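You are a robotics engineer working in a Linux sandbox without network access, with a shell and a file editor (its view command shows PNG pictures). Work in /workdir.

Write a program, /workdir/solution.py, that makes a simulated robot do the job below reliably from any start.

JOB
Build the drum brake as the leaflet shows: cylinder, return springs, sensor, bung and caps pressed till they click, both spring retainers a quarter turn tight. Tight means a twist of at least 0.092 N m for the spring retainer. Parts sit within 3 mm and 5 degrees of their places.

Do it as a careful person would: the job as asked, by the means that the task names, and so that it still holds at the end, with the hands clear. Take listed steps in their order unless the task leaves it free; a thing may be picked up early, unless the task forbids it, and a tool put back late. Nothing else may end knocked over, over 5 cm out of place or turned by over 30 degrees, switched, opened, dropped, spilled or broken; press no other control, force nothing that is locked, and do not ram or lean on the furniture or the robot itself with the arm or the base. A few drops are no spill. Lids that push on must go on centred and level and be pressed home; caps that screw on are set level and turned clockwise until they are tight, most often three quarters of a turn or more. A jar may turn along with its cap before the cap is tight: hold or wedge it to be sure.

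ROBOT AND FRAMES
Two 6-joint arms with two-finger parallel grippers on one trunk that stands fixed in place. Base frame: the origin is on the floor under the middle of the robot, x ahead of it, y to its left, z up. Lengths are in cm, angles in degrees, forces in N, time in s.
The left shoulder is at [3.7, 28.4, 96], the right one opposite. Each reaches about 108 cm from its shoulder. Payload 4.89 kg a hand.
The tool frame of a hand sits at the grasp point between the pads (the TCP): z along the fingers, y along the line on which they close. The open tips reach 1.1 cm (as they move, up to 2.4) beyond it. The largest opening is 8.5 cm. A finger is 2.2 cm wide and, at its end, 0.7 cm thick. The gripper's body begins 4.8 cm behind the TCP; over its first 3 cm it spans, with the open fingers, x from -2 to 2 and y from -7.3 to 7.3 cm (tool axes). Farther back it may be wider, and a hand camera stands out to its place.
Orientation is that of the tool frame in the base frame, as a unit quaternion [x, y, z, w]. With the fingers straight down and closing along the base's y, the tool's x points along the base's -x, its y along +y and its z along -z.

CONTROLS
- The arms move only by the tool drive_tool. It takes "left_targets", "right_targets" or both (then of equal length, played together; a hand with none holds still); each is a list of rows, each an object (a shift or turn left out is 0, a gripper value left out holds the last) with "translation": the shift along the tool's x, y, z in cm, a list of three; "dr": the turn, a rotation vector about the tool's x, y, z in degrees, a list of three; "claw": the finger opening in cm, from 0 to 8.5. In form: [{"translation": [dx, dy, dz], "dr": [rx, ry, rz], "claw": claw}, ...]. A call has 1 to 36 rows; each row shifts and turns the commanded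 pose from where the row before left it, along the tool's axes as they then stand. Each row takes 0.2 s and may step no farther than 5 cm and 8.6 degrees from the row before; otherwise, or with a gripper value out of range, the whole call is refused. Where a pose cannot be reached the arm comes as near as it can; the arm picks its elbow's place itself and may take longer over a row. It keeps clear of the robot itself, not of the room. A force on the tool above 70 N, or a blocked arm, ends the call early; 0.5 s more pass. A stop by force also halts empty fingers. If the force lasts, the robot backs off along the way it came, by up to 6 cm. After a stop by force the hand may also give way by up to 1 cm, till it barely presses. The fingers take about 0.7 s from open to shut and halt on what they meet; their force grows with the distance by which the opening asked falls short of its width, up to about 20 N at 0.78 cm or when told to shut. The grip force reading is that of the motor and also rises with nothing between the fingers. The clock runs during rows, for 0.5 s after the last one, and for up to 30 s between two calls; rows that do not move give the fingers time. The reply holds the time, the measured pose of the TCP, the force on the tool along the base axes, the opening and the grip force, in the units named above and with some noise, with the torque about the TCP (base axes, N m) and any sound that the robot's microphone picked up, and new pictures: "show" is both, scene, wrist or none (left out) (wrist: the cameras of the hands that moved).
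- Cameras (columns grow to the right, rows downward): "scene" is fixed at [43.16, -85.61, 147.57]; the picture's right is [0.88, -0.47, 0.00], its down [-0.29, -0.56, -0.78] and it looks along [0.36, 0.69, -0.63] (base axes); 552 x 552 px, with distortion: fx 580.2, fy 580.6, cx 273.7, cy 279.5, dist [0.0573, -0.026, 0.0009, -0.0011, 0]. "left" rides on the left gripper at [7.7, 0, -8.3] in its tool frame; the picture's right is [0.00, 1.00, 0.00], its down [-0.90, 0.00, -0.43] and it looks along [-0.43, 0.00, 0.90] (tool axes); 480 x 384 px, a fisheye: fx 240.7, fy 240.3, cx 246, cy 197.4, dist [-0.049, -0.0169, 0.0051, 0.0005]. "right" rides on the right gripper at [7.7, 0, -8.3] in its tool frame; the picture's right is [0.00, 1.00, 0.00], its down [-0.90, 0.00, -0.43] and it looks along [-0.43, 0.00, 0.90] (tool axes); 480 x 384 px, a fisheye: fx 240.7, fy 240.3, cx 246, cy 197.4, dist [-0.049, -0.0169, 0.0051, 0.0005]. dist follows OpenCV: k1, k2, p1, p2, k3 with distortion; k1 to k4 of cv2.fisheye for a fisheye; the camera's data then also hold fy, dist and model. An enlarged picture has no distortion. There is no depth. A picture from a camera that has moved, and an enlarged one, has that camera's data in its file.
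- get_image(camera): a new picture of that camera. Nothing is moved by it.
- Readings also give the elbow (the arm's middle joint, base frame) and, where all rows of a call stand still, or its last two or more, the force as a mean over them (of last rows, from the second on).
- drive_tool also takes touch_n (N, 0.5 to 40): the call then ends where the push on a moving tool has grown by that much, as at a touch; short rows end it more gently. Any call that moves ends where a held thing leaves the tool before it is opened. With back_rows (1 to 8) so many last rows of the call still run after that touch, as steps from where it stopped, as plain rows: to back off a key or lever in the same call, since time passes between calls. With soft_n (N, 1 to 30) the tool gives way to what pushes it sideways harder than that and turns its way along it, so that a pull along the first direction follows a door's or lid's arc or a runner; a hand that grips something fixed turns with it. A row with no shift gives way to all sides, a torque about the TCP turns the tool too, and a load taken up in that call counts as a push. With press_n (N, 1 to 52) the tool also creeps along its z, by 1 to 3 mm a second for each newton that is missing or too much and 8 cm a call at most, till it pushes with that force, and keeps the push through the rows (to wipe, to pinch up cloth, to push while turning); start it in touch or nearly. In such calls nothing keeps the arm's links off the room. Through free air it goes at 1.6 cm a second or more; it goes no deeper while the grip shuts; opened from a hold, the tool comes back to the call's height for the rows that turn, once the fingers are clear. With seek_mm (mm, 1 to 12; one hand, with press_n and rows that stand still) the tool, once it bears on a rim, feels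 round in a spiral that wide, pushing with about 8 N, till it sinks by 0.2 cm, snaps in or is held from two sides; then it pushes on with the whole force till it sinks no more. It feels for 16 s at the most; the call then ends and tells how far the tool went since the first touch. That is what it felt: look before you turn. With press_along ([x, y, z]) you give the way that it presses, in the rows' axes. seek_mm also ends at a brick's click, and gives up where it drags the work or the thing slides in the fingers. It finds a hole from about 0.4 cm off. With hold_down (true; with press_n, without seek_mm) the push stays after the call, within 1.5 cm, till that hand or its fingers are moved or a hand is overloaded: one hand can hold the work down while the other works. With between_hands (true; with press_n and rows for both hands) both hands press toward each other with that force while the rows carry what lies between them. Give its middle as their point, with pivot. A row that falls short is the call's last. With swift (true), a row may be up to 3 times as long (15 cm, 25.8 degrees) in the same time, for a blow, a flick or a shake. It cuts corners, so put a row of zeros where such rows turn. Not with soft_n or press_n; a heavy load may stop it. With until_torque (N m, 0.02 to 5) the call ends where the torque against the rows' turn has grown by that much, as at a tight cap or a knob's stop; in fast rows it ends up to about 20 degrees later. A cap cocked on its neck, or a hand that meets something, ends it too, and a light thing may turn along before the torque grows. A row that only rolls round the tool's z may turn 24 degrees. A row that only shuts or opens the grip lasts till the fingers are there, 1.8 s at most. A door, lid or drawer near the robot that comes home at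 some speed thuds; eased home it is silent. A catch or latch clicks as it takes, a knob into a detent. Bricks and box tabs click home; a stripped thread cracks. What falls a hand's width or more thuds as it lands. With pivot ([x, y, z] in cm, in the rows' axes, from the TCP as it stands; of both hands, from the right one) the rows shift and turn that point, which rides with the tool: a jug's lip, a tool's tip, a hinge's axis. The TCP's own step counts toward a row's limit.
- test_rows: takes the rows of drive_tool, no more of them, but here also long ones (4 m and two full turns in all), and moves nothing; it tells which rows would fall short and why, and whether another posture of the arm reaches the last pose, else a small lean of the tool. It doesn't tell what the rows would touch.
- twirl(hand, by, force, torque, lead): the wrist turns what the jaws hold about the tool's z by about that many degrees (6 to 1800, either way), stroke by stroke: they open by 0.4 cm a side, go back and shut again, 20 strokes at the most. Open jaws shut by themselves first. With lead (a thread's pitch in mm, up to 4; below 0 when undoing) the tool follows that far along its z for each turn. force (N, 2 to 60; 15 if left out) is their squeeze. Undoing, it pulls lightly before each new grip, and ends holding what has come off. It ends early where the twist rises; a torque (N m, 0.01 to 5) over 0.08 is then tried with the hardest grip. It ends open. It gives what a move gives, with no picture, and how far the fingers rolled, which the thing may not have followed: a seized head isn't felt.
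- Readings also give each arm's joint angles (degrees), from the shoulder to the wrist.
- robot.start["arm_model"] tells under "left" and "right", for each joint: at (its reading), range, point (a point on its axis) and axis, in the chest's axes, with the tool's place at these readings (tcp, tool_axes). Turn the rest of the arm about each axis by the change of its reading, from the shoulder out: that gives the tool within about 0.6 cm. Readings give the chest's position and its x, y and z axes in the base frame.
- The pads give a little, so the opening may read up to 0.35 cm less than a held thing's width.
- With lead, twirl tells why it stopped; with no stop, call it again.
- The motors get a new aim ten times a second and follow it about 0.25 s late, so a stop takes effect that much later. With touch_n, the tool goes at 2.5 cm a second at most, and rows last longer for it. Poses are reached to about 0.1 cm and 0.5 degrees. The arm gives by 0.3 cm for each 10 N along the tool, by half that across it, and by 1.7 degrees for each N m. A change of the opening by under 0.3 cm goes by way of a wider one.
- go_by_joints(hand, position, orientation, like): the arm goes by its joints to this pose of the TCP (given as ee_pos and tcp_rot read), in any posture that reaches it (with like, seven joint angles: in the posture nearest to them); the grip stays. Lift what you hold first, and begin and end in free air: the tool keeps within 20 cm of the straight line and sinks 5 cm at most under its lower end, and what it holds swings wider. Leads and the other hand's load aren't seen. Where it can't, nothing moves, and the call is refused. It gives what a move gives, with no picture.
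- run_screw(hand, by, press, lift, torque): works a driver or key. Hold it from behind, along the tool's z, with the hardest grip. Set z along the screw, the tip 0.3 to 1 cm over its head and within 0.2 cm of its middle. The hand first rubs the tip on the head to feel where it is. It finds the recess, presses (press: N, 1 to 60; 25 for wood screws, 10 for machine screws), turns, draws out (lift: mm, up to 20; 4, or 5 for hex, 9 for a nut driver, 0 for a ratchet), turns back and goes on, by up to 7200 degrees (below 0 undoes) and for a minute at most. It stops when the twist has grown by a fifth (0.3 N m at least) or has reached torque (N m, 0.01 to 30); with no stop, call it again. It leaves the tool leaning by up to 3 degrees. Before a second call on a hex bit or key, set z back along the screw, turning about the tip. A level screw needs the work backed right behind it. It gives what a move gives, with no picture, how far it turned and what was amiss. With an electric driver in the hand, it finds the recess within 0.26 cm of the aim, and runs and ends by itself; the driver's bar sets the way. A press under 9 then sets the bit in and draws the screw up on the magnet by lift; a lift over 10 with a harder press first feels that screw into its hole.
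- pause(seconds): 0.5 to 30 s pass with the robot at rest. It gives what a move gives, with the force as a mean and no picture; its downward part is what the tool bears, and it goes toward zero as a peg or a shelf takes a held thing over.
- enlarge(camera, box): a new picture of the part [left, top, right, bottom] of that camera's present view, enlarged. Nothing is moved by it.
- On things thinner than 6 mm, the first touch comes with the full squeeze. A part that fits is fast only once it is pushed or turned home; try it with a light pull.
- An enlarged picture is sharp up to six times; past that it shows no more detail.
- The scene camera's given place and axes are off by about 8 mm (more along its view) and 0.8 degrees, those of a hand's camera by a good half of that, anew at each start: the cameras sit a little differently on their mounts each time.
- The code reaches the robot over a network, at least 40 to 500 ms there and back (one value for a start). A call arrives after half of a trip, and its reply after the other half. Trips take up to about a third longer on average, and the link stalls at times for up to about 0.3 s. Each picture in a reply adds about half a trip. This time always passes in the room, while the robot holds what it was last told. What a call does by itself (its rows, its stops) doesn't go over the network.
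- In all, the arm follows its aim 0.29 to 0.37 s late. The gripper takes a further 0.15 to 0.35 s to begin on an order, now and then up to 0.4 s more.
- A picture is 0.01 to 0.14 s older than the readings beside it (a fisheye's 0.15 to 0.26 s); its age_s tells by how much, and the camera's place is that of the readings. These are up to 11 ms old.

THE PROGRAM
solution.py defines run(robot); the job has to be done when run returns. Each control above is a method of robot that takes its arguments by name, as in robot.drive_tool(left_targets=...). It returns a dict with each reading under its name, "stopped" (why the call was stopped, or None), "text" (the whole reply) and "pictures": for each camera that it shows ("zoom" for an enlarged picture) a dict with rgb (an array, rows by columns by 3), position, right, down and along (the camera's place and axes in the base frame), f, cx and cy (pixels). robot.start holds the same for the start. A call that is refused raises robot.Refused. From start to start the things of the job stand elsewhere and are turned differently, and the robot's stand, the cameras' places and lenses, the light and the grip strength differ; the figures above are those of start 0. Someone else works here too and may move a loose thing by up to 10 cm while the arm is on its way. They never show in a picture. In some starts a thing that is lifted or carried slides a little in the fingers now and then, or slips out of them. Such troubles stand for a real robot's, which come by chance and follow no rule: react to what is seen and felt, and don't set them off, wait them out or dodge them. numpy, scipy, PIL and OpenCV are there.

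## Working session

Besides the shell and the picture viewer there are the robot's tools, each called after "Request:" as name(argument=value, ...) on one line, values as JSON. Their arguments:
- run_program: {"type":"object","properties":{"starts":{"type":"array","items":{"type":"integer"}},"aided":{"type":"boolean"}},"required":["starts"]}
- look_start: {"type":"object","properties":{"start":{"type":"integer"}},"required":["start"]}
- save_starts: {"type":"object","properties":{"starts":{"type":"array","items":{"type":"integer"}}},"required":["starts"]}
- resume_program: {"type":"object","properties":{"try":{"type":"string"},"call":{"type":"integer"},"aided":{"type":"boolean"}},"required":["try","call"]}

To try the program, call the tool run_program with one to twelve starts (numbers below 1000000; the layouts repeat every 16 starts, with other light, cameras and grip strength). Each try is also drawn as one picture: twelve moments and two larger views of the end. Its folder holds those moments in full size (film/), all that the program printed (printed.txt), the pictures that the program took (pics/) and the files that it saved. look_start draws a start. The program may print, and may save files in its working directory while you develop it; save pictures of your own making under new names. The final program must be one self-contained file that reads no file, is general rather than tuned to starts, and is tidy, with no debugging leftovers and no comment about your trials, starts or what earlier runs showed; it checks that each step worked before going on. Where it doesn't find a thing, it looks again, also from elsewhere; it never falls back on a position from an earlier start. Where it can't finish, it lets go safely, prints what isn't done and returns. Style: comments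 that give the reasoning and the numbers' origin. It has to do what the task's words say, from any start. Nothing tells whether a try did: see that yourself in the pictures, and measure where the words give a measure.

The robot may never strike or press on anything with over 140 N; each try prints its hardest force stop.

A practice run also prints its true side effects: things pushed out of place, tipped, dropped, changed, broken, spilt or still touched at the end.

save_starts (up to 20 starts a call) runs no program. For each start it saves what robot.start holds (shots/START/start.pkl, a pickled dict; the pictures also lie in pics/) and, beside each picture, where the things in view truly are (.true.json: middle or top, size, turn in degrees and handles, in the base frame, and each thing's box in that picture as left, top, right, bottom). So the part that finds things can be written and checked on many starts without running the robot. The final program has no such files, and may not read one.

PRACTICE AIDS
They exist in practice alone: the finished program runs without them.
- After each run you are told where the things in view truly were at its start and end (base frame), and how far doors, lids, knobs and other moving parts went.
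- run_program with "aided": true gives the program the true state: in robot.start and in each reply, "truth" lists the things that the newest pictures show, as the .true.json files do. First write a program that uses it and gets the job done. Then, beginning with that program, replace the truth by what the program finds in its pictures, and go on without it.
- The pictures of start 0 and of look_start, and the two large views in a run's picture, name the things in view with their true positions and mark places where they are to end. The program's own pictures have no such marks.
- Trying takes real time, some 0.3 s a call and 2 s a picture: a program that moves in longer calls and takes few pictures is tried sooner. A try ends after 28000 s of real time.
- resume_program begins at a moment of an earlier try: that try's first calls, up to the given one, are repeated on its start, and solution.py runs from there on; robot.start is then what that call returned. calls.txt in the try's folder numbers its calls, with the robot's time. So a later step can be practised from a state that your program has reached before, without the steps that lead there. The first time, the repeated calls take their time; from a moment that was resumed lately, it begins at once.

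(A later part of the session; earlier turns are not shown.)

View /workdir/runs/041_start81/film.png

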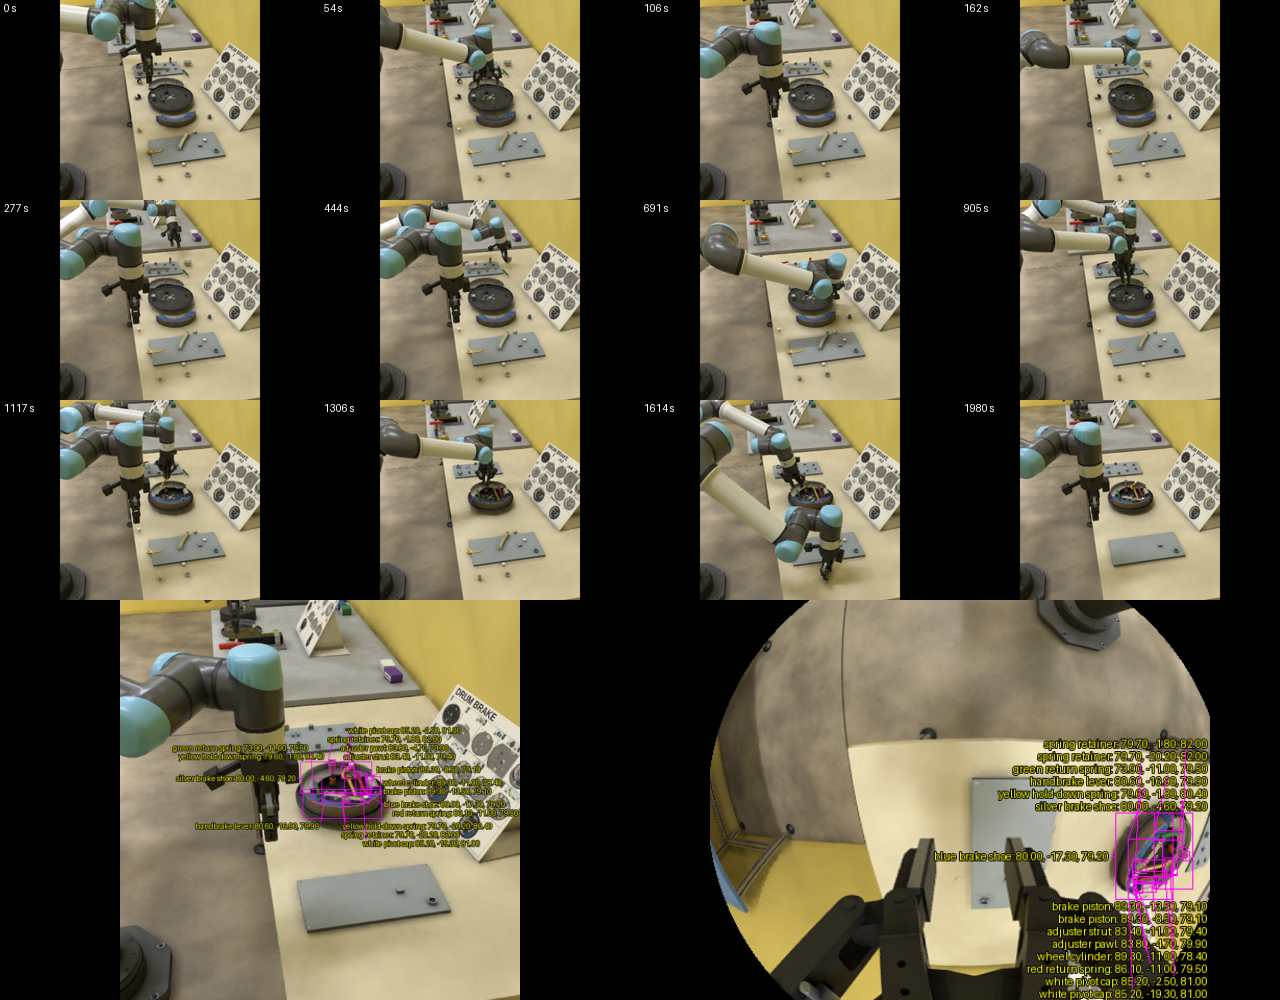

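```bash
cd /workdir; cp solution.py dev/solution_041.py; cp -r src dev/src_041; ls runs/041_start81 runs/041_start81/film; ls runs/041_start81/pics | tail -5; tail -5 runs/041_start81/calls.txt | cut -c1-300; df -h /workdir | tail -1
```

```text
runs/041_start81:
calls.txt
film
film.png
pics
printed.txt
solution.py

runs/041_start81/film:
00_0s.png
01_54s.png
02_106s.png
03_162s.png
04_277s.png
05_444s.png
06_691s.png
07_905s.png
08_1117s.png
09_1306s.png
10_1614s.png
11_1980s.png
869_zoom.png
871_zoom.json
871_zoom.png
873_zoom.json
873_zoom.png
805 1970.6 s drive_tool
806 1970.8 s enlarge
807 1974.7 s drive_tool
808 1974.8 s enlarge
809 1980.0 s drive_tool
/dev/vda        252G   15G   67G  19% /
```

```bash
cd /workdir; ./build dev
```

```text
(no output)
```

Request:
run_program(starts=[85,86,87,88,89,90,91,92])

```text
start 85: the program ran to its end; ended at 1851 s after 676 calls; force stops 0; side effects: none; picture: runs/042_start85/film.png
truly, at the start (base frame, cm): brake piston middle [60.8, 24.7, 75.2], turned -138.0 degrees; brake piston middle [79.4, 28.7, 76.2], turned 72.0 degrees; silver brake shoe middle [72.0, 2.3, 75.9], turned -43.0 degrees; blue brake shoe middle [80.5, -24.4, 75.9], turned 85.0 degrees; adjuster strut middle [96.7, 26.0, 75.3], turned -135.0 degrees; yellow hold-down spring middle [66.7, -18.4, 75.1], turned 128.0 degrees; yellow hold-down spring middle [97.6, -22.7, 75.1], turned -149.0 degrees; handbrake lever middle [78.3, -59.2, 74.6], turned 96.0 degrees; adjuster pawl middle [96.7, -46.4, 75.7], turned 44.0 degrees; wheel cylinder middle [88.4, 38.0, 77.1], turned -108.0 degrees; red return spring middle [83.1, 40.2, 75.8], turned 94.0 degrees; green return spring middle [92.8, 10.7, 74.9], turned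 -97.0 degrees; spring retainer middle [69.5, -39.9, 75.4], turned -27.0 degrees; spring retainer middle [62.0, -27.3, 74.4], turned -49.0 degrees; white pivot cap middle [64.2, -42.5, 75.5], turned -60.0 degrees; white pivot cap middle [82.7, -38.6, 75.5], turned 131.0 degrees
truly, at the end (base frame, cm): brake piston middle [89.3, -8.5, 79.1], turned -91.0 degrees; brake piston middle [89.3, -3.5, 79.1], turned 90.0 degrees; silver brake shoe middle [80.0, 0.3, 79.2], turned -90.0 degrees; blue brake shoe middle [80.0, -12.3, 79.2], turned -90.0 degrees; adjuster strut middle [83.5, -6.0, 79.4], turned -90.0 degrees; yellow hold-down spring middle [79.7, 3.1, 80.4], turned 38.0 degrees; yellow hold-down spring middle [79.7, -15.2, 80.4], turned -47.0 degrees; handbrake lever middle [80.6, -12.0, 79.9], turned -90.0 degrees; adjuster pawl middle [83.8, 0.1, 79.9], turned -88.0 degrees; wheel cylinder middle [89.3, -6.0, 78.4], turned 90.0 degrees; red return spring middle [86.1, -6.0, 79.5], turned -90.0 degrees; green return spring middle [73.9, -6.0, 79.5], turned 90.0 degrees; spring retainer middle [79.7, -15.2, 82.0], turned -92.0 degrees; spring retainer middle [79.7, 3.2, 82.0], turned -110.0 degrees; white pivot cap middle [85.3, 2.3, 81.0], turned 46.0 degrees; white pivot cap middle [85.3, -14.4, 81.0], turned 63.0 degrees

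start 86: the program ran to its end; ended at 2010 s after 749 calls; force stops 0; side effects: none; picture: runs/042_start86/film.png
truly, at the start (base frame, cm): brake piston middle [75.7, 30.1, 76.2], turned -93.0 degrees; brake piston middle [61.9, 29.5, 75.2], turned 2.0 degrees; silver brake shoe middle [70.1, 14.9, 75.9], turned 109.0 degrees; blue brake shoe middle [81.5, -18.0, 75.9], turned -81.0 degrees; adjuster strut middle [100.8, 35.6, 74.8], turned 76.0 degrees; yellow hold-down spring middle [105.3, -27.7, 75.1], turned 19.0 degrees; yellow hold-down spring middle [90.7, -40.3, 76.1], turned 36.0 degrees; handbrake lever middle [105.5, -36.0, 74.6], turned 179.0 degrees; adjuster pawl middle [85.3, -51.6, 74.3], turned -124.0 degrees; wheel cylinder middle [92.5, 41.8, 77.1], turned 48.0 degrees; red return spring middle [75.9, 46.9, 74.9], turned 3.0 degrees; green return spring middle [89.0, 23.2, 74.9], turned 157.0 degrees; spring retainer middle [60.9, -39.9, 74.4], turned -172.0 degrees; spring retainer middle [72.6, -38.3, 75.4], turned 117.0 degrees; white pivot cap middle [70.5, -50.5, 74.5], turned -115.0 degrees; white pivot cap middle [80.3, -36.7, 75.5], turned -93.0 degrees
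truly, at the end (base frame, cm): brake piston middle [89.3, 1.5, 79.1], turned 90.0 degrees; brake piston middle [89.3, -3.5, 79.1], turned -90.0 degrees; silver brake shoe middle [80.0, 5.3, 79.2], turned -90.0 degrees; blue brake shoe middle [80.0, -7.4, 79.2], turned -90.0 degrees; adjuster strut middle [83.5, -1.1, 79.4], turned -90.0 degrees; yellow hold-down spring middle [79.7, 8.1, 80.4], turned 80.0 degrees; yellow hold-down spring middle [79.7, -10.3, 80.4], turned 10.0 degrees; handbrake lever middle [80.6, -7.0, 79.9], turned -91.0 degrees; adjuster pawl middle [83.8, 5.1, 79.9], turned -88.0 degrees; wheel cylinder middle [89.3, -1.0, 78.4], turned 90.0 degrees; red return spring middle [86.1, -1.0, 79.5], turned 90.0 degrees; green return spring middle [73.9, -1.0, 79.5], turned 90.0 degrees; spring retainer middle [79.7, -10.2, 82.0], turned 129.0 degrees; spring retainer middle [79.7, 8.2, 82.0], turned 12.0 degrees; white pivot cap middle [85.3, 7.3, 81.0], turned -127.0 degrees; white pivot cap middle [85.3, -9.5, 81.0], turned -67.0 degrees

start 87: the program ran to its end; ended at 2288 s after 863 calls; force stops 0; side effects: none; picture: runs/042_start87/film.png
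truly, at the start (base frame, cm): brake piston middle [68.8, 24.8, 75.2], turned 167.0 degrees; brake piston middle [64.1, 17.6, 75.2], turned 49.0 degrees; silver brake shoe middle [82.4, 13.4, 75.9], turned -104.0 degrees; blue brake shoe middle [72.5, -11.8, 75.9], turned -107.0 degrees; adjuster strut middle [81.8, 38.9, 75.8], turned -99.0 degrees; yellow hold-down spring middle [85.7, -30.5, 76.1], turned 143.0 degrees; yellow hold-down spring middle [90.8, -14.4, 75.1], turned 98.0 degrees; handbrake lever middle [111.5, -35.8, 74.6], turned -57.0 degrees; adjuster pawl middle [61.4, -30.8, 74.3], turned 88.0 degrees; wheel cylinder middle [92.7, 49.4, 75.2], turned -11.0 degrees; red return spring middle [71.2, 40.6, 75.5], turned 74.0 degrees; green return spring middle [87.4, 35.8, 75.9], turned 95.0 degrees; spring retainer middle [78.0, -30.1, 75.4], turned -74.0 degrees; spring retainer middle [65.0, -48.6, 74.4], turned -106.0 degrees; white pivot cap middle [94.1, -21.2, 74.5], turned 50.0 degrees; white pivot cap middle [80.5, -24.4, 74.5], turned -33.0 degrees
truly, at the end (base frame, cm): brake piston middle [89.3, -3.5, 79.1], turned -91.0 degrees; brake piston middle [89.3, 1.5, 79.1], turned 90.0 degrees; silver brake shoe middle [80.0, 5.3, 79.2], turned -90.0 degrees; blue brake shoe middle [80.0, -7.3, 79.2], turned -90.0 degrees; adjuster strut middle [83.5, -1.1, 79.4], turned -90.0 degrees; yellow hold-down spring middle [79.8, -10.2, 80.4], turned -141.0 degrees; yellow hold-down spring middle [79.7, 8.2, 80.4], turned -158.0 degrees; handbrake lever middle [80.6, -7.0, 79.9], turned -91.0 degrees; adjuster pawl middle [83.8, 5.2, 79.9], turned -90.0 degrees; wheel cylinder middle [89.3, -1.0, 78.4], turned -90.0 degrees; red return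 spring middle [86.1, -1.0, 79.5], turned 90.0 degrees; green return spring middle [73.9, -1.0, 79.5], turned 90.0 degrees; spring retainer middle [79.7, 8.2, 82.0], turned -176.0 degrees; spring retainer middle [79.7, -10.2, 82.0], turned -162.0 degrees; white pivot cap middle [85.3, -9.5, 81.1], turned 34.0 degrees; white pivot cap middle [85.3, 7.5, 81.0], turned 121.0 degrees

start 88: the program ran to its end; ended at 1988 s after 772 calls; force stops 0; side effects: none; picture: runs/042_start88/film.png
truly, at the start (base frame, cm): brake piston middle [85.9, 35.6, 76.3], turned -83.0 degrees; brake piston middle [76.8, 17.7, 75.2], turned -58.0 degrees; silver brake shoe middle [93.4, 11.4, 75.9], turned 31.0 degrees; blue brake shoe middle [81.7, -27.1, 75.9], turned -88.0 degrees; adjuster strut middle [70.5, 43.9, 74.8], turned 166.0 degrees; yellow hold-down spring middle [67.9, -5.3, 75.1], turned 175.0 degrees; yellow hold-down spring middle [99.6, -45.1, 76.1], turned 44.0 degrees; handbrake lever middle [89.0, -60.7, 74.6], turned -57.0 degrees; adjuster pawl middle [66.7, -37.5, 74.7], turned -1.0 degrees; wheel cylinder middle [86.9, 42.8, 76.1], turned -170.0 degrees; red return spring middle [95.4, 31.0, 75.5], turned 173.0 degrees; green return spring middle [105.0, 35.8, 74.9], turned 90.0 degrees; spring retainer middle [96.1, -28.9, 74.4], turned -43.0 degrees; spring retainer middle [73.1, -56.7, 74.4], turned 153.0 degrees; white pivot cap middle [92.8, -44.1, 75.5], turned -61.0 degrees; white pivot cap middle [67.1, -51.3, 74.5], turned -137.0 degrees
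truly, at the end (base frame, cm): brake piston middle [94.3, -8.5, 79.1], turned -90.0 degrees; brake piston middle [94.3, -3.5, 79.1], turned 90.0 degrees; silver brake shoe middle [85.0, 0.3, 79.2], turned -90.0 degrees; blue brake shoe middle [85.0, -12.3, 79.2], turned -90.0 degrees; adjuster strut middle [88.5, -6.1, 79.4], turned -90.0 degrees; yellow hold-down spring middle [84.6, 3.2, 80.4], turned 52.0 degrees; yellow hold-down spring middle [84.7, -15.2, 80.4], turned 146.0 degrees; handbrake lever middle [85.6, -12.1, 79.9], turned -90.0 degrees; adjuster pawl middle [88.7, 0.1, 79.9], turned -90.0 degrees; wheel cylinder middle [94.3, -6.0, 78.4], turned -90.0 degrees; red return spring middle [91.1, -6.0, 79.5], turned 90.0 degrees; green return spring middle [78.9, -6.0, 79.5], turned -90.0 degrees; spring retainer middle [84.7, 3.2, 82.0], turned -63.0 degrees; spring retainer middle [84.7, -15.2, 82.0], turned 102.0 degrees; white pivot cap middle [90.3, -14.5, 81.1], turned -87.0 degrees; white pivot cap middle [90.2, 2.4, 81.0], turned -97.0 degrees

start 89: the program ran to its end; ended at 1828 s after 754 calls; force stops 0; side effects: none; picture: runs/042_start89/film.png
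truly, at the start (base frame, cm): brake piston middle [87.5, 42.3, 75.2], turned 138.0 degrees; brake piston middle [100.1, 38.9, 75.3], turned 88.0 degrees; silver brake shoe middle [79.7, 14.3, 75.9], turned -84.0 degrees; blue brake shoe middle [86.8, -28.9, 75.9], turned -92.0 degrees; adjuster strut middle [82.9, 27.8, 75.8], turned 136.0 degrees; yellow hold-down spring middle [76.8, -46.8, 76.1], turned -138.0 degrees; yellow hold-down spring middle [72.4, -44.2, 76.1], turned -111.0 degrees; handbrake lever middle [86.9, -56.4, 74.6], turned 123.0 degrees; adjuster pawl middle [86.8, -42.9, 75.3], turned 170.0 degrees; wheel cylinder middle [62.2, 28.2, 76.1], turned -104.0 degrees; red return spring middle [66.4, 6.8, 74.9], turned 92.0 degrees; green return spring middle [100.2, 31.4, 74.9], turned 91.0 degrees; spring retainer middle [76.4, -56.0, 74.4], turned 41.0 degrees; spring retainer middle [63.4, -34.5, 75.0], turned -128.0 degrees; white pivot cap middle [93.4, -38.2, 75.5], turned 76.0 degrees; white pivot cap middle [62.3, -5.9, 74.5], turned -175.0 degrees
truly, at the end (base frame, cm): brake piston middle [89.3, -8.5, 79.1], turned -91.0 degrees; brake piston middle [89.3, -3.5, 79.1], turned 90.0 degrees; silver brake shoe middle [80.1, 0.3, 79.2], turned -90.0 degrees; blue brake shoe middle [80.1, -12.4, 79.2], turned -91.0 degrees; adjuster strut middle [83.5, -6.1, 79.4], turned -90.0 degrees; yellow hold-down spring middle [79.7, -15.3, 80.4], turned -37.0 degrees; yellow hold-down spring middle [79.7, 3.2, 80.4], turned -163.0 degrees; handbrake lever middle [80.6, -12.1, 79.9], turned -91.0 degrees; adjuster pawl middle [83.8, 0.1, 79.9], turned -90.0 degrees; wheel cylinder middle [89.3, -6.0, 78.4], turned -90.0 degrees; red return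 spring middle [86.1, -6.0, 79.5], turned 90.0 degrees; green return spring middle [73.9, -6.0, 79.5], turned -90.0 degrees; spring retainer middle [79.7, -15.2, 82.0], turned -5.0 degrees; spring retainer middle [79.7, 3.2, 82.0], turned 108.0 degrees; white pivot cap middle [85.3, 2.3, 81.0], turned 158.0 degrees; white pivot cap middle [85.3, -14.6, 81.0], turned 178.0 degrees

start 90: the program ran to its end; ended at 1921 s after 747 calls; force stops 0; side effects: none; picture: runs/042_start90/film.png
truly, at the start (base frame, cm): brake piston middle [66.1, 14.0, 75.2], turned 144.0 degrees; brake piston middle [75.7, 52.0, 75.2], turned -177.0 degrees; silver brake shoe middle [80.4, 23.7, 75.9], turned 96.0 degrees; blue brake shoe middle [74.1, -13.0, 75.9], turned -97.0 degrees; adjuster strut middle [95.1, 46.0, 75.5], turned 65.0 degrees; yellow hold-down spring middle [97.6, -3.7, 75.1], turned -150.0 degrees; yellow hold-down spring middle [59.4, -15.2, 75.1], turned -23.0 degrees; handbrake lever middle [87.4, -32.1, 75.6], turned 24.0 degrees; adjuster pawl middle [95.2, -19.2, 74.3], turned 9.0 degrees; wheel cylinder middle [85.5, 40.5, 77.1], turned -84.0 degrees; red return spring middle [102.5, 27.5, 74.5], turned 23.0 degrees; green return spring middle [64.8, 47.5, 75.1], turned -146.0 degrees; spring retainer middle [71.9, -44.1, 74.4], turned -27.0 degrees; spring retainer middle [75.5, -34.6, 75.4], turned -172.0 degrees; white pivot cap middle [97.0, -44.0, 74.5], turned 45.0 degrees; white pivot cap middle [69.1, -22.3, 74.5], turned -162.0 degrees
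truly, at the end (base frame, cm): brake piston middle [89.3, 6.5, 79.1], turned 90.0 degrees; brake piston middle [89.3, 1.5, 79.1], turned -90.0 degrees; silver brake shoe middle [80.1, 10.3, 79.2], turned -90.0 degrees; blue brake shoe middle [80.0, -2.3, 79.2], turned -90.0 degrees; adjuster strut middle [83.5, 3.9, 79.4], turned -90.0 degrees; yellow hold-down spring middle [79.7, 13.1, 80.4], turned -115.0 degrees; yellow hold-down spring middle [79.8, -5.2, 80.4], turned 35.0 degrees; handbrake lever middle [80.6, -2.0, 79.9], turned -90.0 degrees; adjuster pawl middle [83.8, 10.1, 79.9], turned -90.0 degrees; wheel cylinder middle [89.3, 4.0, 78.4], turned 90.0 degrees; red return spring middle [86.1, 4.0, 79.5], turned -90.0 degrees; green return spring middle [73.9, 4.0, 79.5], turned 90.0 degrees; spring retainer middle [79.7, -5.2, 82.0], turned -87.0 degrees; spring retainer middle [79.7, 13.2, 82.0], turned 139.0 degrees; white pivot cap middle [85.3, 12.3, 81.0], turned 102.0 degrees; white pivot cap middle [85.3, -4.4, 81.0], turned 150.0 degrees

start 91: the program ran to its end; ended at 1836 s after 720 calls; force stops 0; side effects: none; picture: runs/042_start91/film.png
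truly, at the start (base frame, cm): brake piston middle [65.9, 5.5, 75.2], turned -33.0 degrees; brake piston middle [59.4, 21.1, 75.2], turned 74.0 degrees; silver brake shoe middle [81.5, 6.4, 75.9], turned -109.0 degrees; blue brake shoe middle [70.0, -25.7, 75.9], turned -88.0 degrees; adjuster strut middle [74.1, 29.1, 76.5], turned 88.0 degrees; yellow hold-down spring middle [73.8, -34.9, 75.1], turned -72.0 degrees; yellow hold-down spring middle [87.8, -45.8, 76.1], turned 4.0 degrees; handbrake lever middle [76.6, -63.3, 74.6], turned -56.0 degrees; adjuster pawl middle [91.0, -23.3, 74.3], turned 61.0 degrees; wheel cylinder middle [61.2, 31.6, 76.1], turned -103.0 degrees; red return spring middle [95.9, 32.5, 75.8], turned 12.0 degrees; green return spring middle [98.0, 20.5, 74.9], turned 77.0 degrees; spring retainer middle [90.4, -33.2, 74.4], turned -108.0 degrees; spring retainer middle [61.6, -49.4, 74.4], turned 68.0 degrees; white pivot cap middle [64.3, -44.4, 75.5], turned -4.0 degrees; white pivot cap middle [73.4, -43.9, 75.5], turned -89.0 degrees
truly, at the end (base frame, cm): brake piston middle [89.3, -8.5, 79.1], turned 90.0 degrees; brake piston middle [89.3, -13.5, 79.1], turned -90.0 degrees; silver brake shoe middle [80.0, -4.7, 79.2], turned -90.0 degrees; blue brake shoe middle [80.0, -17.3, 79.2], turned -90.0 degrees; adjuster strut middle [83.4, -11.0, 79.4], turned -90.0 degrees; yellow hold-down spring middle [79.7, -1.8, 80.4], turned 22.0 degrees; yellow hold-down spring middle [79.7, -20.2, 80.4], turned 68.0 degrees; handbrake lever middle [80.5, -17.0, 79.9], turned -90.0 degrees; adjuster pawl middle [83.8, -4.8, 79.9], turned -90.0 degrees; wheel cylinder middle [89.3, -11.0, 78.4], turned -90.0 degrees; red return spring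 middle [86.1, -11.0, 79.5], turned 90.0 degrees; green return spring middle [73.9, -11.0, 79.5], turned 90.0 degrees; spring retainer middle [79.7, -1.8, 82.0], turned 173.0 degrees; spring retainer middle [79.7, -20.2, 82.0], turned -5.0 degrees; white pivot cap middle [85.3, -2.7, 81.0], turned 102.0 degrees; white pivot cap middle [85.3, -19.4, 81.1], turned -144.0 degrees

start 92: the program ran to its end; ended at 2012 s after 767 calls; force stops 0; side effects: none; picture: runs/042_start92/film.png
truly, at the start (base frame, cm): brake piston middle [67.1, 21.6, 75.2], turned 89.0 degrees; brake piston middle [77.8, 38.8, 76.2], turned -146.0 degrees; silver brake shoe middle [90.6, 12.8, 75.9], turned -104.0 degrees; blue brake shoe middle [71.8, -19.4, 75.9], turned 48.0 degrees; adjuster strut middle [83.1, 31.0, 76.1], turned 96.0 degrees; yellow hold-down spring middle [97.1, -22.2, 75.1], turned 101.0 degrees; yellow hold-down spring middle [66.2, -40.5, 75.1], turned 72.0 degrees; handbrake lever middle [77.8, -38.9, 75.6], turned -67.0 degrees; adjuster pawl middle [95.7, -46.4, 75.5], turned -154.0 degrees; wheel cylinder middle [66.2, 35.9, 76.1], turned -129.0 degrees; red return spring middle [105.8, 30.6, 74.9], turned 93.0 degrees; green return spring middle [94.5, 29.2, 75.9], turned -80.0 degrees; spring retainer middle [87.2, -42.9, 75.4], turned 19.0 degrees; spring retainer middle [100.5, -31.2, 74.4], turned 83.0 degrees; white pivot cap middle [68.4, -53.0, 74.5], turned -76.0 degrees; white pivot cap middle [87.1, -56.8, 74.5], turned -149.0 degrees
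truly, at the end (base frame, cm): brake piston middle [94.3, -3.5, 79.1], turned 90.0 degrees; brake piston middle [94.3, -8.5, 79.1], turned -90.0 degrees; silver brake shoe middle [85.0, 0.3, 79.2], turned -90.0 degrees; blue brake shoe middle [85.0, -12.4, 79.2], turned -90.0 degrees; adjuster strut middle [88.4, -6.1, 79.4], turned -90.0 degrees; yellow hold-down spring middle [84.7, 3.2, 80.4], turned -138.0 degrees; yellow hold-down spring middle [84.6, -15.2, 80.4], turned 137.0 degrees; handbrake lever middle [85.6, -12.0, 79.9], turned -91.0 degrees; adjuster pawl middle [88.8, 0.2, 79.9], turned -91.0 degrees; wheel cylinder middle [94.3, -6.0, 78.4], turned -90.0 degrees; red return spring middle [91.1, -6.0, 79.5], turned 90.0 degrees; green return spring middle [78.9, -6.0, 79.5], turned 90.0 degrees; spring retainer middle [84.7, -15.2, 82.0], turned -41.0 degrees; spring retainer middle [84.7, 3.2, 82.0], turned 30.0 degrees; white pivot cap middle [90.3, 2.3, 81.0], turned -14.0 degrees; white pivot cap middle [90.2, -14.5, 81.0], turned -143.0 degrees
```

```bash
cd /workdir; ./sm 042 170; grep -h twist runs/042*/log.txt | cut -c1-200
```

```text
--- runs/042_start85
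== blue shoe 269 771.4 pic 93
!! TROUBLE 272 784.2 pic 94 ['pick'] [([ 57.83, 55.9 , 103.93]), ([ 83.01, -22.55, 81.04])] truly 
blue shoe: it is not where it was seen
== pivot cap 646 1772.9 pic 181
 pawl 0.6 [1.86 0.44 0.16]
The brake is built.
== END 676 1850.8 cpu 112.48 MB 303
--- runs/042_start86
== pivot cap 641 1717.8 pic 175
 pawl 0.69 [1.94 0.08 0.31]
The brake is built.
== END 749 2010.2 cpu 113.9 MB 276
--- runs/042_start87
 sweep 83
== wheel cylinder 222 619.4 pic 103
 ## 264 751.2 snap 3 (right hand): it sank and bears again, or is held from two sides
== pivot cap 732 1989.5 pic 214
 ## 798 2143.3 pop None 3.5 8.52
 ## 803 2157.6 pop None 0.0 8.52
!! TROUBLE 803 2157.6 pic 223 [] [([85.26, 7.46, 86.45]), ([ 58.1 , -55.95, 104.08])] truly 
pivot cap: it did not click
 ## 813 2180.6 pop None 1.49 8.52
 ## 849 2253.4 pop None 3.5 8.52
 pawl 0.6 [-0.51 1.24 -1.01]
The brake is built.
== END 863 2287.8 cpu 128.47 MB 283
--- runs/042_start88
== pivot cap 739 1907.3 pic 198
 pawl 0.67 [ 0.21 0.96 -0.94]
The brake is built.
== END 772 1988.0 cpu 119.37 MB 282
--- runs/042_start89
== piston 166 421.2 pic 71
 ## 174 443.1 20 (left hand): the held thing left the tool
!! TROUBLE 174 443.1 pic 72 ['inspect', 'travel', 'move', 'drive'] [([89.26, 18.69, 84.4 ]), ([ 57.93, -56.27, 103.91])] truly 
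piston: it slipped out of the fingers
== piston 215 537.0 pic 80
 ## 242 609.6 9 (right hand): the held thing left the tool
!! TROUBLE 242 609.6 pic 86 ['inspect', 'travel', 'move', 'drive'] [([ 57.82, 56.08, 103.95]), ([ 71.25, -19.09, 87.25])] truly 
piston: it slipped out of the fingers
!! TROUBLE 261 650.2 pic 93 ['pick', 'move', 'drive'] [([ 57.83, 56.06, 103.93]), ([ 71.07, -24.63, 80.23])] truly 
piston: it slipped out of the fingers
 ## 262 651.0 1 (right hand): the held thing left the tool
== pivot cap 724 1759.4 pic 200
 pawl 0.65 [ 1.27 0.74 -0.91]
The brake is built.
== END 754 1827.6 cpu 124.06 MB 275
--- runs/042_start90
== piston 163 457.9 pic 69
!! TROUBLE 165 463.0 pic 70 ['pick'] [([64.49, 15.66, 80.75]), ([88.71, 4.48, 88.88])] truly 
piston: it is not where it was seen
== pivot cap 696 1783.5 pic 189
 pawl 0.68 [ 1.19 0.92 -0.87]
The brake is built.
== END 747 1920.8 cpu 118.15 MB 278
--- runs/042_start91
== bung 226 615.5 pic 81
 ## 239 657.5 15 (right hand): the held thing left the tool
!! TROUBLE 239 657.5 pic 84 ['bring', 'travel', 'move', 'drive'] [([ 58.29, 56.19, 103.56]), ([ 76.51, -11.09, 87.7 ])] truly 
bung: it slipped out of the fingers
== blue shoe 301 804.3 pic 102
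 ## 309 826.3 7 (right hand): the held thing left the tool
!! TROUBLE 309 826.3 pic 103 ['inspect', 'travel', 'move', 'drive'] [([ 57.74, 55.82, 104.29]), ([ 69.49, -28.29, 87.02])] truly 
blue shoe: it slipped out of the fingers
== pivot cap 688 1763.5 pic 185
 pawl 0.67 [ 1.26 0.6 -1.74]
The brake is built.
== END 720 1836.1 cpu 113.26 MB 275
--- runs/042_start92
== wheel cylinder 136 372.5 pic 63
 ## 158 435.5 snap 3 (left hand): it sank and bears again, or is held from two sides
== piston 164 445.8 pic 69
 ## 186 508.6 3 (left hand): it sank and bears again, or is held from two sides
== pivot cap 732 1926.7 pic 194
 pawl 0.68 [ 1.36 0.21 -1.88]
The brake is built.
== END 767 2011.9 cpu 114.3 MB 281
  twist 0 [ 0.07  0.07  0.03  0.06  0.08  0.05  0.03 -0.   -0.02  0.02  0.09  0.06  0.13  0.13  0.08  0.09  0.11  0.14  0.22]
  twist 0 [0.06 0.09 0.06 0.06 0.03 0.03 0.08 0.05 0.03 0.   0.   0.04 0.07 0.07 0.07 0.1  0.09 0.12 0.17 0.22]
  twist 0 [-0.02  0.02 -0.01 -0.02  0.05  0.01  0.06  0.04  0.05  0.01  0.03  0.09  0.01  0.04  0.08  0.06  0.07  0.07 -0.    0.09  0.11  0.14  0.1   0.23  0.32]
  twist 0 [ 0.07  0.04  0.06  0.08  0.06  0.1   0.09  0.04 -0.    0.13  0.09  0.06  0.1   0.06  0.07  0.23  0.33]
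  twist 0 [0.05 0.05 0.06 0.08 0.07 0.11 0.08 0.07 0.12 0.17 0.24]
  twist 0 [ 0.05  0.09  0.06  0.07  0.08  0.11 -0.04 -0.01 -0.02  0.03  0.08  0.06  0.08  0.12  0.13  0.09  0.06  0.15  0.23  0.29]
  twist 0 [0.05 0.07 0.05 0.04 0.08 0.08 0.08 0.1  0.1  0.25 0.32]
  twist 0 [0.03 0.08 0.08 0.06 0.09 0.07 0.09 0.09 0.11 0.07 0.13 0.3 ]
  twist 0 [ 0.06  0.07  0.04 -0.    0.07  0.1   0.08  0.08  0.05  0.1   0.07  0.08  0.08  0.08  0.09  0.2   0.22]
  twist 0 [0.08 0.09 0.02 0.1  0.06 0.1  0.06 0.08 0.07 0.1  0.11 0.14 0.23]
  twist 0 [ 0.    0.05  0.06 -0.02  0.06  0.1   0.1   0.09  0.09  0.09  0.12  0.09  0.06  0.19  0.27]
  twist 0 [ 0.05  0.04  0.08 -0.    0.06  0.01  0.05  0.06  0.07  0.07  0.08  0.08  0.11  0.12  0.08  0.17  0.29]
  twist 0 [0.04 0.05 0.04 0.07 0.1  0.06 0.08 0.07 0.08 0.11 0.15 0.27]
  twist 0 [0.09 0.06 0.07 0.09 0.11 0.15 0.07 0.08 0.07 0.25 0.22]
  twist 0 [0.06 0.02 0.08 0.01 0.04 0.04 0.1  0.1  0.09 0.07 0.08 0.08 0.09 0.13 0.26]
  twist 0 [0.08 0.03 0.09 0.08 0.06 0.08 0.08 0.04 0.08 0.11 0.22 0.3 ]
```

```bash
cd /workdir; awk '/== pivot cap 732/,0' runs/042_start87/log.txt | cut -c1-150; echo; awk '/== pivot cap 641/,0' runs/042_start86/log.txt | cut -c1-150
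```

```text
== pivot cap 732 1989.5 pic 214
  pre right [ 0.2  -0.17 -0.97] 3.47 0.0 0.8 1.0 0.04 0.0
  insp 0.58 0.55 0.93 [0.   0.06 0.04] [  0.58 -10.58   0.09] w 1.49
  step set down
  follow 217 pivot ca 0.87 -> pivot ca 0.79 [72.93 15.02 74.5 ] 1.0
  pre left [ 0.    0.02 -1.  ] 3.55 0.0 0.85 1.0 0.03 0.01
  insp 0.64 0.55 0.92 [ 0.03  0.02 -0.02] [-0.5  -8.41  0.06] w 1.48
  step seat
  slid 0.01 0.72 0.68
   enter [ 0.02 -0.    0.11] [-0.5 -1.5  0.1] False
    4.5 [ 0.04 -0.2   0.17] [-0.9  4.8  0.3] False
    6 [ 0.06 -0.17  0.05] [-0.5  5.4  5.6] False
    1 [ 0.07 -0.17  0.09] [-1.9  2.7  1.9] False
   back [0.03 0.03 0.1 ] [ 0.1 -1.1  1. ] False
    4.5 [ 0.03 -0.17  0.09] [-0.7  4.   0.6] False
    6 [ 0.05 -0.16  0.04] [0.  3.2 5.2] False
    1 [ 0.05 -0.16  0.09] [-1.   4.1  0.2] False
   back [0.05 0.06 0.09] [-0.5 -1.1  0.7] False
    4.5 [ 0.1  -0.16  0.11] [-1.   4.   0.1] False
    6 [ 0.1  -0.18  0.06] [0.6 4.4 4.4] False
    1 [ 0.1  -0.16  0.1 ] [-1.   3.9  1. ] False
   back [0.03 0.12 0.05] [ 0.7 -1.7  1.3] False
   down [0.03 0.12 0.05] [ 0.7 -1.7  1.3] 
   p6 [0.04 0.14 0.03] [-0.1 -2.6  6.7] 
  ## 797 2141.1 snap None 1.48 8.52
   p12 [ 0.06  0.17 -0.  ] [-1.8  2.  13.1] CLICK
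  ## 798 2143.3 pop None 3.5 8.52
  ## 802 2155.8 snap None 0.0 8.52
   top pivot cap 8 [ 0.06  0.09 -0.07] True
  ## 803 2157.6 pop None 0.0 8.52
!! TROUBLE 803 2157.6 pic 223 [] [array([85.26,  7.46, 86.45]), array([ 58.1 , -55.95, 104.08])] truly 
pivot cap: it did not click
  follow 223 pivot ca 0.79 -> pivot ca 0.72 [85.3   7.55 81.06] 1.0
  pre left [ 0.08  0.06 -1.  ] 3.46 0.0 0.85 1.0 0.0 0.01
  ## 812 2177.8 snap None 1.49 8.52
  ## 813 2180.6 pop None 1.49 8.52
  insp 0.62 0.47 0.92 [-0.   -0.01 -0.02] [-0.9  -7.76  0.12] w 1.49
  step seat
  slid 0.0 0.74 0.69
   enter [ 0.05 -0.05  0.11] [ 0.   0.2 -0.1] False
    4.5 [ 0.05 -0.23  0.15] [-0.7  2.9  1.1] False
    6 [ 0.08 -0.21  0.03] [-2.1  4.7  4.6] False
    1 [ 0.06 -0.21  0.06] [0.3 3.3 2.3] False
   back [0.03 0.1  0.11] [-0.3 -1.2  0.9] False
    4.5 [ 0.06 -0.12  0.1 ] [-0.1  3.1  0.5] False
    6 [ 0.07 -0.13  0.01] [-0.5  4.   6. ] False
    1 [ 0.07 -0.13  0.04] [0.1 3.3 0.5] False
   back [0.01 0.01 0.02] [ 0.2 -0.8  1.6] False
    4.5 [ 0.03 -0.15  0.05] [-0.8  3.9  0.6] False
    6 [ 0.05 -0.16  0.02] [0.5 4.5 5.5] False
    1 [ 0.05 -0.15  0.05] [-1.   2.6  0.9] False
   back [-0.02  0.03  0.03] [ 0.4 -2.   3.4] False
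   down [-0.02  0.03  0.03] [ 0.4 -2.   3.4] 
   p6 [-0.03  0.05  0.02] [ 1.8 -2.   7. ] 
  ## 848 2250.6 snap None 1.49 8.52
   p12 [ 0.02  0.11 -0.11] [-0.1 -1.  12.6] CLICK
  ## 849 2253.4 pop None 3.5 8.52
  ## 853 2266.2 snap None 0.02 8.52
   top pivot cap 8 [ 0.06  0.01 -0.05] True
  pawl 0.6 [-0.51  1.24 -1.01]
  check 0.72 [-0.1  -0.02 -0.04] [ 0.55 -0.11  0.  ]
The brake is built.
== END 863 2287.8 cpu 128.47 MB 283

== pivot cap 641 1717.8 pic 175
  pre right [ 0.22 -0.11 -0.97] 3.57 0.0 0.86 1.0 0.02 0.01
  insp 0.6 0.6 0.93 [-0.01 -0.02  0.03] [ -0.91 -11.69   0.09] w 1.48
  step set down
  follow 178 pivot ca 0.82 -> pivot ca 0.84 [ 88.99 -16.8   74.51] 1.0
  pre right [ 0.24  0.1  -0.96] 3.48 0.0 0.85 1.0 0.06 0.01
  insp 0.6 0.6 0.93 [ 0.01  0.03 -0.  ] [ -0.52 -10.53  -0.37] w 1.46
  step set down
  follow 183 pivot ca 0.84 -> pivot ca 0.88 [ 88.87 -17.07  74.51] 1.0
  pre right [ 0.19  0.17 -0.97] 3.53 0.0 0.86 1.0 0.01 0.01
  insp 0.59 0.58 0.93 [-0.01  0.06  0.02] [ -2.55 -10.71   0.03] w 1.49
  step set down
  follow 188 pivot ca 0.88 -> pivot ca 0.74 [ 90.94 -14.99  74.53] 1.0
  pre right [ 0.12  0.23 -0.96] 3.52 0.0 0.87 1.0 0.04 0.01
  insp 0.57 0.55 0.96 [-0.03 -0.04  0.02] [ -4.1  -10.35  -0.24] w 1.47
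  step set down
  follow 193 pivot ca 0.74 -> pivot ca 0.83 [ 93.1  -15.01  74.52] 1.0
  pre right [ 0.24 -0.09 -0.97] 3.5 0.0 0.85 1.0 0.03 0.01
  insp 0.61 0.56 0.97 [-0.03  0.01 -0.  ] [-0.46 -0.57  0.58] w 1.49
  step seat
  slid 0.01 0.65 0.71
   enter [0.  0.  0.1] [ 0.9 -0.5  1.2] False
    4.5 [-0.01 -0.14  0.08] [0.4 3.2 0.5] False
  ## 736 1979.5 snap None 8.52 1.49
    6 [-0.04 -0.07 -0.02] [2.9 6.1 4.5] True
    1 [-0.03 -0.07 -0.02] [2.  7.2 0.5] True
   back [-0.03 -0.07 -0.02] [3.1 5.4 1.4] True
   down [-0.03 -0.07 -0.02] [3.1 5.4 1.4] CLICK
  pawl 0.69 [1.94 0.08 0.31]
  check 0.81 [ 0.07 -0.01 -0.  ] [0.84 0.63 0.  ]
The brake is built.
== END 749 2010.2 cpu 113.9 MB 276
```

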